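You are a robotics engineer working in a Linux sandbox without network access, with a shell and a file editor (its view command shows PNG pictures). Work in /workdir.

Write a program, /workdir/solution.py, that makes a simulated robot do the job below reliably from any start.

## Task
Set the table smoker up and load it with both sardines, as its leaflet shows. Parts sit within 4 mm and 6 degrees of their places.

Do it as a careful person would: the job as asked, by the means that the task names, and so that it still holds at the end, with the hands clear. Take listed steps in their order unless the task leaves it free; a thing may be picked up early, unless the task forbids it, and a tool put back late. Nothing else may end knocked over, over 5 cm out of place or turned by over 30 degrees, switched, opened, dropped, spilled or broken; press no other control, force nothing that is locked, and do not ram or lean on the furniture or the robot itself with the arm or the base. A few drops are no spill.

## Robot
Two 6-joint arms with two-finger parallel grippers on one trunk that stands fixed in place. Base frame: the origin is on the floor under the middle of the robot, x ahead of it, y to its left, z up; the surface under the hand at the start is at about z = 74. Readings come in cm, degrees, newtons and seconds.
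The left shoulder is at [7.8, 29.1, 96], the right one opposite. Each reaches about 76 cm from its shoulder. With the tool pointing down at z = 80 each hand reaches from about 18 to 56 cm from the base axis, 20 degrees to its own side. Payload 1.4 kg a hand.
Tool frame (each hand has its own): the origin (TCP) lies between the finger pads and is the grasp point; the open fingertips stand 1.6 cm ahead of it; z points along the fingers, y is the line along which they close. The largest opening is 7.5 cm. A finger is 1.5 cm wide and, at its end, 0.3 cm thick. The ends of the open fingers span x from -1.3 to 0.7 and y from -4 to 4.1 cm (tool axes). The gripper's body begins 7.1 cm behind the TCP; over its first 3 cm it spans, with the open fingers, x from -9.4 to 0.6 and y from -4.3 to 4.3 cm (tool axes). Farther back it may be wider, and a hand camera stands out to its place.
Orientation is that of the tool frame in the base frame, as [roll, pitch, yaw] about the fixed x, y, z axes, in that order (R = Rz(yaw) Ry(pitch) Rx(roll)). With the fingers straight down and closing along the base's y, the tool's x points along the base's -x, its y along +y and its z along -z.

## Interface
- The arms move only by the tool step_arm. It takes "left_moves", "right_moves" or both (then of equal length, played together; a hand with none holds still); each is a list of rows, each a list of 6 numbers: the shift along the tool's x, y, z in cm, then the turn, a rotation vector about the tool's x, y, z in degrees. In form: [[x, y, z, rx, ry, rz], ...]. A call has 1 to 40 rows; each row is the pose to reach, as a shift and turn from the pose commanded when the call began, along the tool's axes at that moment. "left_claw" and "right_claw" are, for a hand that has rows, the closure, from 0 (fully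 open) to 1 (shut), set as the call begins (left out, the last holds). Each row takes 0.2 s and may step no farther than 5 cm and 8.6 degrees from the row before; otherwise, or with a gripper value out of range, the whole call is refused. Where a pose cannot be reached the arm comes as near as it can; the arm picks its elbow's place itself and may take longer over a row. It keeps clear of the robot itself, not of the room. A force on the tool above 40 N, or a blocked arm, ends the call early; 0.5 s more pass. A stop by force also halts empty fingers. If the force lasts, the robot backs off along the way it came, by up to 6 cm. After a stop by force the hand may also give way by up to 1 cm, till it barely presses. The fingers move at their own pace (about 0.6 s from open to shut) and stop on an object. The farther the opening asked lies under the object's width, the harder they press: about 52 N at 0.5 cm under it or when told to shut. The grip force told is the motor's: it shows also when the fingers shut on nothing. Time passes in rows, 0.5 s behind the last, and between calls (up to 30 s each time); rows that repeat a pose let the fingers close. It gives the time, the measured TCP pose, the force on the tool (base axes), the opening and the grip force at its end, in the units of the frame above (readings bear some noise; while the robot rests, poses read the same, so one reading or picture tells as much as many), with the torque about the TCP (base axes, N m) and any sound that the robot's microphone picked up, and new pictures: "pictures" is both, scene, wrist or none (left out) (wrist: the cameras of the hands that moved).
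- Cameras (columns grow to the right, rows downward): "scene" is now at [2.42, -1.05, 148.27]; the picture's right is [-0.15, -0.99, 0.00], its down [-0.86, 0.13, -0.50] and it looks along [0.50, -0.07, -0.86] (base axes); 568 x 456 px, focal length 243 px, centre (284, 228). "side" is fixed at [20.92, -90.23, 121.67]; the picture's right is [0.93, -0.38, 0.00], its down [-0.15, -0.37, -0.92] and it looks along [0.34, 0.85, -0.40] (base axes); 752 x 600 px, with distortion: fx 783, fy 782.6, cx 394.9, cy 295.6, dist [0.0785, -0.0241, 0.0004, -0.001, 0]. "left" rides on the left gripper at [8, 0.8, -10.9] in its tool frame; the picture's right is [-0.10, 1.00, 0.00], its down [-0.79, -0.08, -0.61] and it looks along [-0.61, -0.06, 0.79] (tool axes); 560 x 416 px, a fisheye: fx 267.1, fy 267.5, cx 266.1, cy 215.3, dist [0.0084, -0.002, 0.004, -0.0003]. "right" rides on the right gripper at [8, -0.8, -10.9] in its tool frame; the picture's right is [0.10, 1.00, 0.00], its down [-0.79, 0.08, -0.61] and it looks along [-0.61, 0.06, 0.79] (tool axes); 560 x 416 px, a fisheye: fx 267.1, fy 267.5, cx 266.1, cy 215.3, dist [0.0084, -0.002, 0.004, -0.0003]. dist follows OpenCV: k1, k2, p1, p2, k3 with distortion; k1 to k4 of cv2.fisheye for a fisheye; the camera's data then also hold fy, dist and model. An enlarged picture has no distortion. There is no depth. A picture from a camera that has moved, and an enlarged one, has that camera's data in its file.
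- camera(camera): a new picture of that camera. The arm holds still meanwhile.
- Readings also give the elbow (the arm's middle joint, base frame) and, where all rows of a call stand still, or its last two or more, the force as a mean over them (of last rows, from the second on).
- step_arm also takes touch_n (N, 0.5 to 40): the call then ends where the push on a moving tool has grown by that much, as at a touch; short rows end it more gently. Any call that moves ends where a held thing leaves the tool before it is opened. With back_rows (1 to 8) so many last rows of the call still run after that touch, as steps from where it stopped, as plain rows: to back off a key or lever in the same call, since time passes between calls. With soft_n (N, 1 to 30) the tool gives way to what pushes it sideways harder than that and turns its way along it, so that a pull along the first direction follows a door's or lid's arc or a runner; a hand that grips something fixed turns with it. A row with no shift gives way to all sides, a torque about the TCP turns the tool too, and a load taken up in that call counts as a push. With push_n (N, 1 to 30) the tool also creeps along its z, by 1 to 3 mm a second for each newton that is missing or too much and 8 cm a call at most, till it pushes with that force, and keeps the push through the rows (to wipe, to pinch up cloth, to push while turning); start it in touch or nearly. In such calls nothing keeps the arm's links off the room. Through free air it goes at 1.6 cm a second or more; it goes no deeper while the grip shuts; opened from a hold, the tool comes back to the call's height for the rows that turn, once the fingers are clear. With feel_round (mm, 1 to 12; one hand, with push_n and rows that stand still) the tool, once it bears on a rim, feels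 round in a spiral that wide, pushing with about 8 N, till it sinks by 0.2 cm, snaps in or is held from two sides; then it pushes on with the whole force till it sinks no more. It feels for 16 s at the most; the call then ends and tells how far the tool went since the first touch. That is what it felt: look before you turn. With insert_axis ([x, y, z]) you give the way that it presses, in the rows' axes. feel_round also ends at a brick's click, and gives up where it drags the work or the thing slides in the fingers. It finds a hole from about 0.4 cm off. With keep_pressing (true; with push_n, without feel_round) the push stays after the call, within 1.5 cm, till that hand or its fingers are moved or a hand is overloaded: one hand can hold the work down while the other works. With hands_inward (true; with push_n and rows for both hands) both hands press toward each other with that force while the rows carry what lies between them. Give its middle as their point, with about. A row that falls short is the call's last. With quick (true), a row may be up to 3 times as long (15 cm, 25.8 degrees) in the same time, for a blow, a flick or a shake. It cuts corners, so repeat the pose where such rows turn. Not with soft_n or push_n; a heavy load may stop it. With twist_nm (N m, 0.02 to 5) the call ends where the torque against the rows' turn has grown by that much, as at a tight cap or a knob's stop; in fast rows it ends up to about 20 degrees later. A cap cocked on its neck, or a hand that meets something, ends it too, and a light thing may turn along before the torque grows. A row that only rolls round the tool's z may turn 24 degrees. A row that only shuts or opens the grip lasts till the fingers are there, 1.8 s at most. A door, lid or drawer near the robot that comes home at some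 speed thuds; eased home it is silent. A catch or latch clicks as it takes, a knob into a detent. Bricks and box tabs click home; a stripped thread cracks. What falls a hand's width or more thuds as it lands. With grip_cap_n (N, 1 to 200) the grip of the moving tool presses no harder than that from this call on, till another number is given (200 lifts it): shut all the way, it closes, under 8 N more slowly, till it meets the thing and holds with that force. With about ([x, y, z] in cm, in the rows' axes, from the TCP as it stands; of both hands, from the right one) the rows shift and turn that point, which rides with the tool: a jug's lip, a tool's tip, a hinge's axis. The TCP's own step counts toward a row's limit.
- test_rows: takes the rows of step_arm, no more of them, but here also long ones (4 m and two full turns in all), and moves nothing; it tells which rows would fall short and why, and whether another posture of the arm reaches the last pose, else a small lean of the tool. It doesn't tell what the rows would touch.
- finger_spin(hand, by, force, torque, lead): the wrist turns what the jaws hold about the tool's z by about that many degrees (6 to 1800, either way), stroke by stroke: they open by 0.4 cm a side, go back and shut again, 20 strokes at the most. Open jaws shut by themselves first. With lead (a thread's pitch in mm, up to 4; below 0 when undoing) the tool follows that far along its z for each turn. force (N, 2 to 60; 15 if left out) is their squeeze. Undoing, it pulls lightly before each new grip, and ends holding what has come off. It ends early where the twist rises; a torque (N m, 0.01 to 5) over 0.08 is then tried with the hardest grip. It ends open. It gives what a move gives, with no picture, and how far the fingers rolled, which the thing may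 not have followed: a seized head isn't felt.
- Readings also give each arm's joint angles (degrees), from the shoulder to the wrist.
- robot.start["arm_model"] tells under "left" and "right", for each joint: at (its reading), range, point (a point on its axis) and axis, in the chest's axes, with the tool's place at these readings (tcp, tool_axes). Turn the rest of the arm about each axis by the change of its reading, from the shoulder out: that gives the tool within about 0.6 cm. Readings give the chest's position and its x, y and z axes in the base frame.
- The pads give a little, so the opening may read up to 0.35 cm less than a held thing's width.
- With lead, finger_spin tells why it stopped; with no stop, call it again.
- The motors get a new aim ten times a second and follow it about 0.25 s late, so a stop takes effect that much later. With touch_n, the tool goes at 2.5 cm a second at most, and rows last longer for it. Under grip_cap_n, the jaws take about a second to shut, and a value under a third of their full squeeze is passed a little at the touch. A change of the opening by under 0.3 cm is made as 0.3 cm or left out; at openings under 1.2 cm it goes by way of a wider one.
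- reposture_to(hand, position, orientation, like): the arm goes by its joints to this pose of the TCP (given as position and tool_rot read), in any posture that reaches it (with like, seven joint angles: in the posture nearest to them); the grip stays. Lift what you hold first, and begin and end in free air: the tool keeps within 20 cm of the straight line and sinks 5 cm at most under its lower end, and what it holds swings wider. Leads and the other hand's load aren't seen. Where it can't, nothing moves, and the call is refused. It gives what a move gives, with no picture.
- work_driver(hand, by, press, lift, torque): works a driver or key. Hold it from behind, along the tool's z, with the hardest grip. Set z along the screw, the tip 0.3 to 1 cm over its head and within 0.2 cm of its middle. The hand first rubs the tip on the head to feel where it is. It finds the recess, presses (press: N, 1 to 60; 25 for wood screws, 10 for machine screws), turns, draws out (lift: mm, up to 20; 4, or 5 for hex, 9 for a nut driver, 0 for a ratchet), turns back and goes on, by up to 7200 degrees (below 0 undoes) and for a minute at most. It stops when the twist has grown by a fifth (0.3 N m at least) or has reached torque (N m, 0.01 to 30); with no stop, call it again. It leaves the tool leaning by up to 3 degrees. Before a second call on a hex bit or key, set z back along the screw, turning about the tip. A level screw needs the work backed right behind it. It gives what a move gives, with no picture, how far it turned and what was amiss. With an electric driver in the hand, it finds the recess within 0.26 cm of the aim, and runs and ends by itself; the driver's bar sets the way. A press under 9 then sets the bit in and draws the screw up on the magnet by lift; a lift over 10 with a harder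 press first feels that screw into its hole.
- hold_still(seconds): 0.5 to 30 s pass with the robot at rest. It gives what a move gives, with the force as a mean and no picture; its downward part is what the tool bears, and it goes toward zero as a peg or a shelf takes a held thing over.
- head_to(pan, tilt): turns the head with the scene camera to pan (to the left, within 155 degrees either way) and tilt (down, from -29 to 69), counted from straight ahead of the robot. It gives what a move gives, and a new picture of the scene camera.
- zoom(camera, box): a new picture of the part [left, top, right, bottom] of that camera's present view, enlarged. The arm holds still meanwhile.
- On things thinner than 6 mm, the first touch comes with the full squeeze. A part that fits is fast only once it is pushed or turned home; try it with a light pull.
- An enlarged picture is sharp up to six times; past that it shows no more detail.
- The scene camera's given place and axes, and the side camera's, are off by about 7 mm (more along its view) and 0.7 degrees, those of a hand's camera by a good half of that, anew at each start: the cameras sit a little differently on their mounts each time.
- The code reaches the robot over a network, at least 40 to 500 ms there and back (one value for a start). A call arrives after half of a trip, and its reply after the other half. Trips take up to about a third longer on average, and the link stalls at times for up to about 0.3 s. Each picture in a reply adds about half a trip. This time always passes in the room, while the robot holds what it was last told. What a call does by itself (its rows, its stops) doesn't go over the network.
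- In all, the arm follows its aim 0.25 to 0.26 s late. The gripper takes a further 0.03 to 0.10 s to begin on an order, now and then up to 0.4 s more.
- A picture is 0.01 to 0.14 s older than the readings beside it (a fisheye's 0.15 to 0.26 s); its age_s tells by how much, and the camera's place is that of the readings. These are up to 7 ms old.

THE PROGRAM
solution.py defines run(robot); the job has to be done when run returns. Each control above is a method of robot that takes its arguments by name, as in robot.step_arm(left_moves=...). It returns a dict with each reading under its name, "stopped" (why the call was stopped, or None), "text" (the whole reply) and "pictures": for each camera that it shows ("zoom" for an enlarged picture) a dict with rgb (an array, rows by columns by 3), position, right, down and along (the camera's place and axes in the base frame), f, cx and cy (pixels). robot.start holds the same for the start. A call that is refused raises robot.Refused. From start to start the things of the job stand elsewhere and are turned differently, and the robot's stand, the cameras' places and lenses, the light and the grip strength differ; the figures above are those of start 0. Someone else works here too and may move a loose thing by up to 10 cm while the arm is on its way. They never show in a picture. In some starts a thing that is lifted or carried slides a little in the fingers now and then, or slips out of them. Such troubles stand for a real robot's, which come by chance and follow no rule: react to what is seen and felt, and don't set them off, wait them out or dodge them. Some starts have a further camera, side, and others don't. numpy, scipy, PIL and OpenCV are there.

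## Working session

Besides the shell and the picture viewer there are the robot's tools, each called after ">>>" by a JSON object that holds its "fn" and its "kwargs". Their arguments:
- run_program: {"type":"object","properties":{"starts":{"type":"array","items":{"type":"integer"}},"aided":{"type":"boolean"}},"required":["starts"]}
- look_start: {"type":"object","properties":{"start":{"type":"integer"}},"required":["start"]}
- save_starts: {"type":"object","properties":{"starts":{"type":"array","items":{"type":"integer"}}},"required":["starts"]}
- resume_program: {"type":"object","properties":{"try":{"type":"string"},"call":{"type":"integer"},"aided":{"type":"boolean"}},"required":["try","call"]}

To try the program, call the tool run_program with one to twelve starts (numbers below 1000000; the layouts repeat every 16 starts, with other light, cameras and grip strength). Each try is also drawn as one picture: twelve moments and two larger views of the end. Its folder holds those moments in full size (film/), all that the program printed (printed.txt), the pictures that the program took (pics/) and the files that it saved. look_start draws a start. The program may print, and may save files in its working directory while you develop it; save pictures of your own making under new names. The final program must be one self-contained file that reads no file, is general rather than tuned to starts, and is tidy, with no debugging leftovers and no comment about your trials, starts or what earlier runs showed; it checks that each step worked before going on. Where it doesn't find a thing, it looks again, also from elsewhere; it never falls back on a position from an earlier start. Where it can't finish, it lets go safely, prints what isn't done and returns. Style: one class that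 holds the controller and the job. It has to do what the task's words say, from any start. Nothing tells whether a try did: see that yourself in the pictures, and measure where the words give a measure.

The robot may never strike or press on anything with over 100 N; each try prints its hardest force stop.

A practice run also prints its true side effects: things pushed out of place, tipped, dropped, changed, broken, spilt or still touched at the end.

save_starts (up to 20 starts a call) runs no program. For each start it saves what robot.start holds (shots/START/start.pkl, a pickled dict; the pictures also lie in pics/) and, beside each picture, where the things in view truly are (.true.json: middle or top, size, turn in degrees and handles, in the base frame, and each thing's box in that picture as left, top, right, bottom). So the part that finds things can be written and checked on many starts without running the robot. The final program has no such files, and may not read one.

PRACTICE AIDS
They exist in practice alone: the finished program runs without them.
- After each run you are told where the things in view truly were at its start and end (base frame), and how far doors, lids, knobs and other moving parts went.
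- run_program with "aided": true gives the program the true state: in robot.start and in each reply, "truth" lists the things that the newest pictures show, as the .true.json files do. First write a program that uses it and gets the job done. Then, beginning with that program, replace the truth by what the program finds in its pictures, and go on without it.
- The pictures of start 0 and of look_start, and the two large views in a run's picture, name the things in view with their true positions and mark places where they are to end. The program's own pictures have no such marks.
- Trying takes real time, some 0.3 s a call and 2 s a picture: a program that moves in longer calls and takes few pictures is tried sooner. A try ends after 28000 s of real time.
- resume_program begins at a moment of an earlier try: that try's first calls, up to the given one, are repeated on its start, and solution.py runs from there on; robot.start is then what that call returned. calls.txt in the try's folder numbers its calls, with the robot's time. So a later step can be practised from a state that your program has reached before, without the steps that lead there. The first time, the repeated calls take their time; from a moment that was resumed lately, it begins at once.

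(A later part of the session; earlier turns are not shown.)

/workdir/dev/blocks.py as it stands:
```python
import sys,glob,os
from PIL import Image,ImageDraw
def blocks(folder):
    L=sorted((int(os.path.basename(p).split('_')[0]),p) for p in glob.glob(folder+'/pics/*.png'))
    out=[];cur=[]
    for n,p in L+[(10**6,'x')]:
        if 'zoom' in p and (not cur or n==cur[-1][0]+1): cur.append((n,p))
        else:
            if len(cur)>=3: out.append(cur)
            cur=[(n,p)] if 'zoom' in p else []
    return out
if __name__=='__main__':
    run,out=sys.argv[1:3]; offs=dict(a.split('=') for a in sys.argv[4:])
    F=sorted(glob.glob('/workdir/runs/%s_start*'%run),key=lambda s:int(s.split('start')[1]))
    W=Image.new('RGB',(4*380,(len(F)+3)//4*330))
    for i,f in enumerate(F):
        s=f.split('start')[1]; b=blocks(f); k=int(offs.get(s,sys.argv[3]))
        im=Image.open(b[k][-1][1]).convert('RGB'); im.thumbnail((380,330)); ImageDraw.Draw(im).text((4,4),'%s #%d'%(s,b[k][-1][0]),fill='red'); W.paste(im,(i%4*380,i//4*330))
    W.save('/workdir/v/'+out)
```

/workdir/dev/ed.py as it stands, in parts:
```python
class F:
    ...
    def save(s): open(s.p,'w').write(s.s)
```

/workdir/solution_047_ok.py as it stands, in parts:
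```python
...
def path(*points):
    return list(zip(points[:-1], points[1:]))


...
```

View /workdir/v/f47_cup.png

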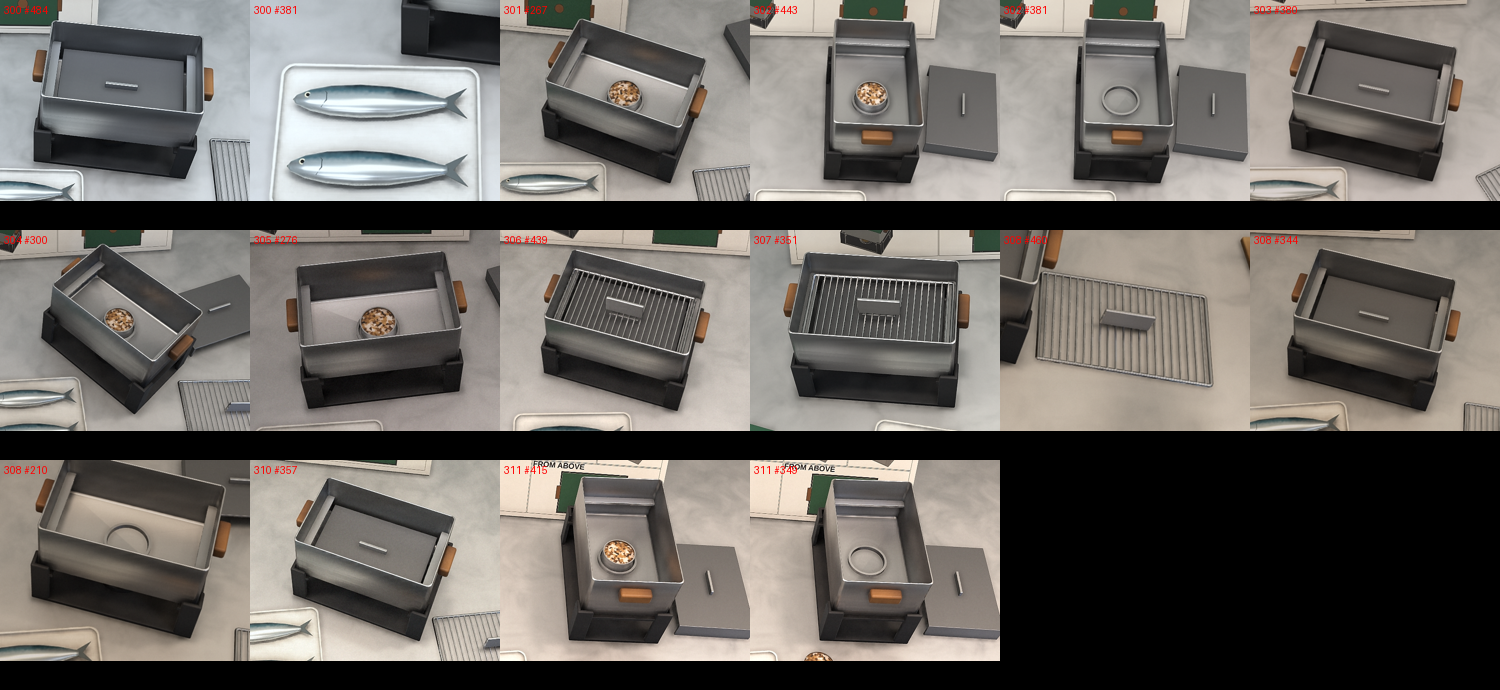

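View /workdir/v/f47_304b.png

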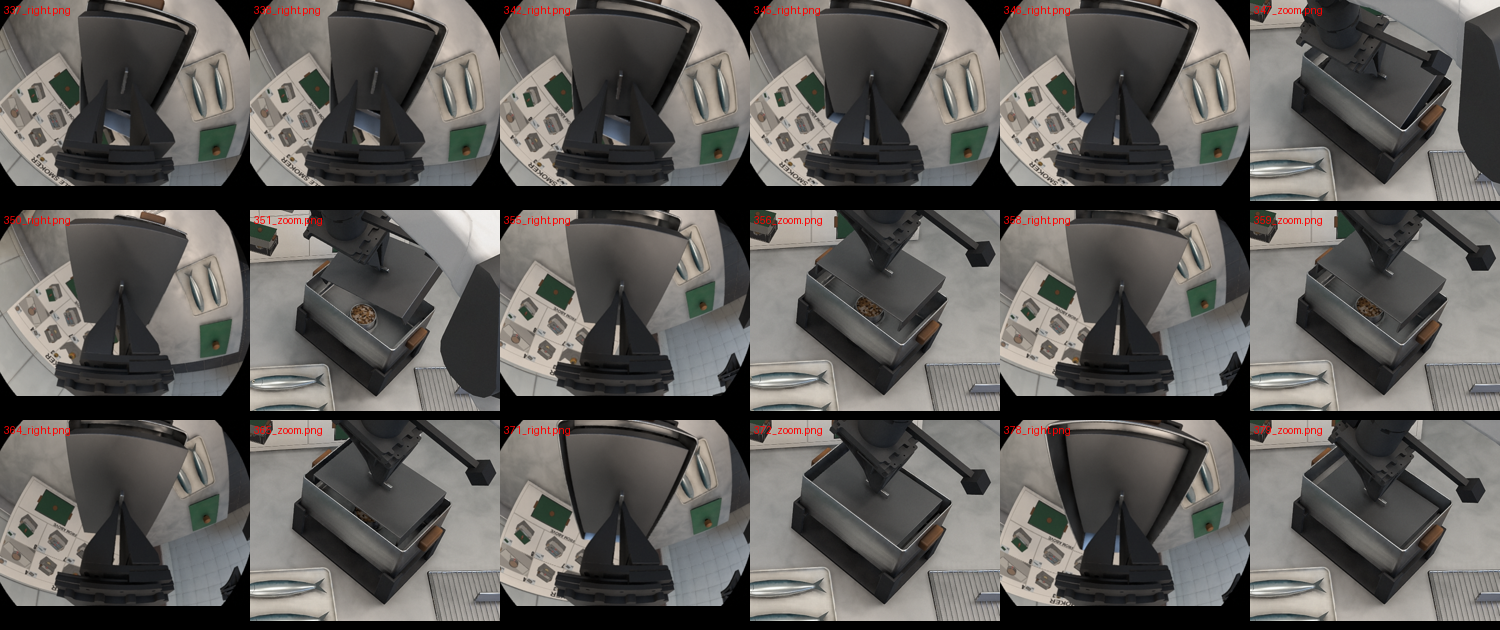

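```bash
cd /workdir; export OMP_NUM_THREADS=1; python3 - <<'E'
import sys; sys.path.insert(0,'/workdir/dev')
from blocks import *
W=Image.new('RGB',(8*190,6*165))
for r,(s,lo,hi) in enumerate(((300,250,470),(303,200,380),(306,200,400),(307,130,310),(308,210,344),(310,200,357))):
    Z=[p for p in sorted(glob.glob('/workdir/runs/047_start%d/pics/*_zoom.png'%s)) if lo<int(os.path.basename(p)[:3])<hi]
    for i in range(8):
        p=Z[int((i+.5)*len(Z)/8)]
        im=Image.open(p).convert('RGB'); im.thumbnail((190,165)); ImageDraw.Draw(im).text((4,4),'%d %s'%(s,os.path.basename(p)[:3]),fill='red'); W.paste(im,(i*190,r*165))
W.save('/workdir/v/f47_cup2.png')
E
cmp solution.py solution_047_ok.py && cmp solution.py runs/047_start311/solution.py && echo "solution.py is the tested file"
```

```text
solution.py is the tested file
```

View /workdir/v/f47_cup2.png

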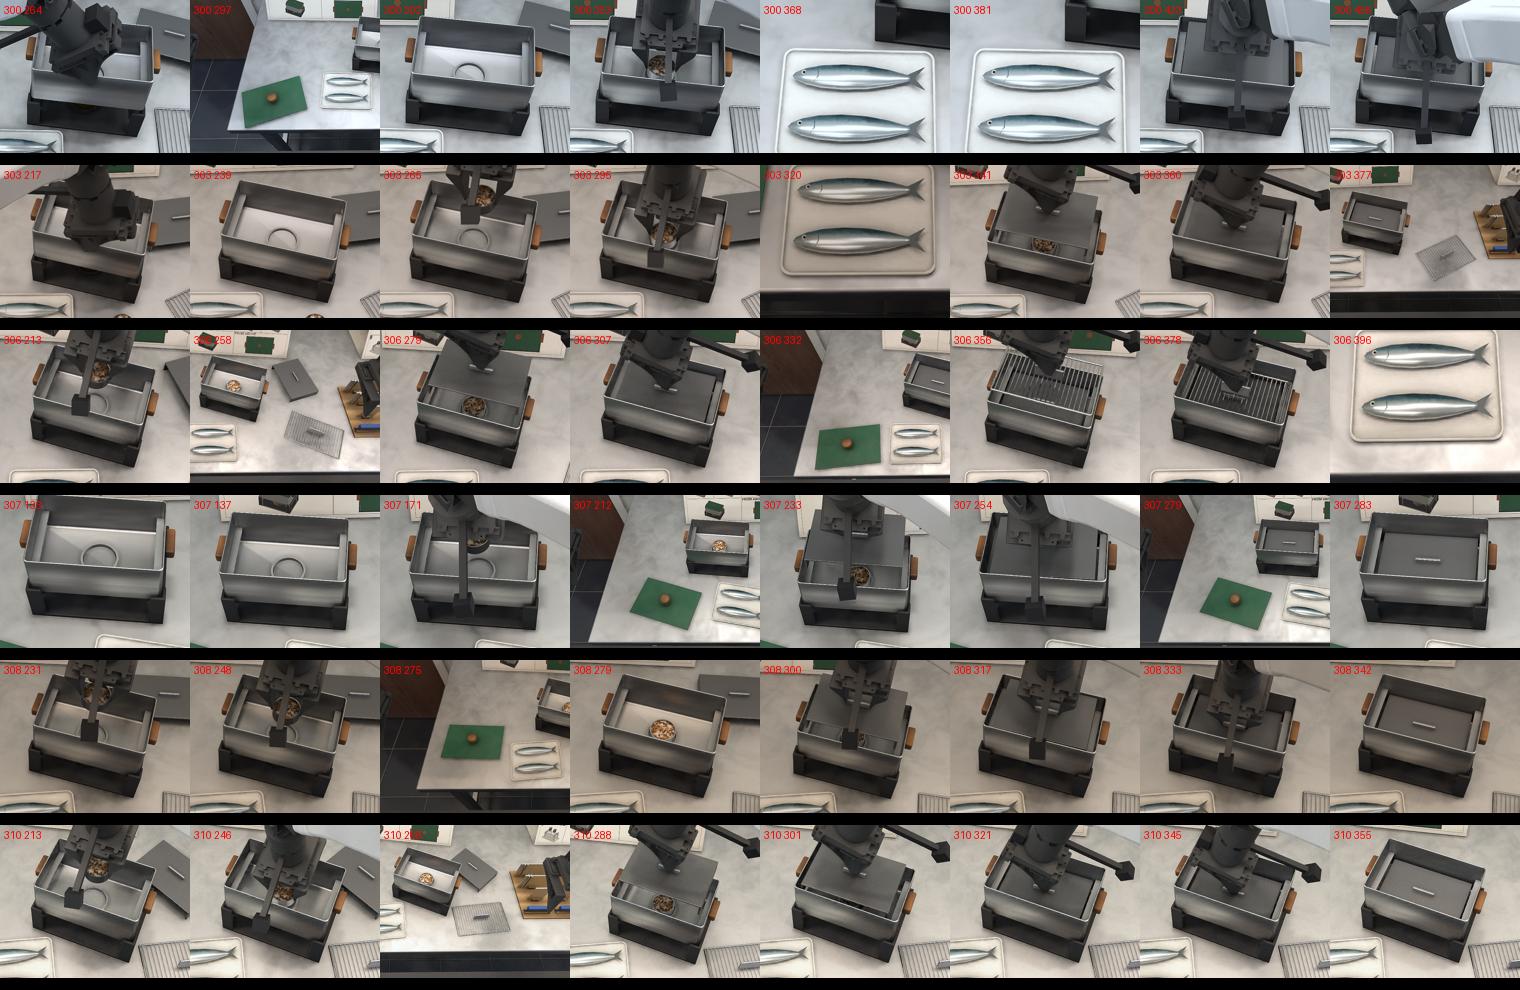

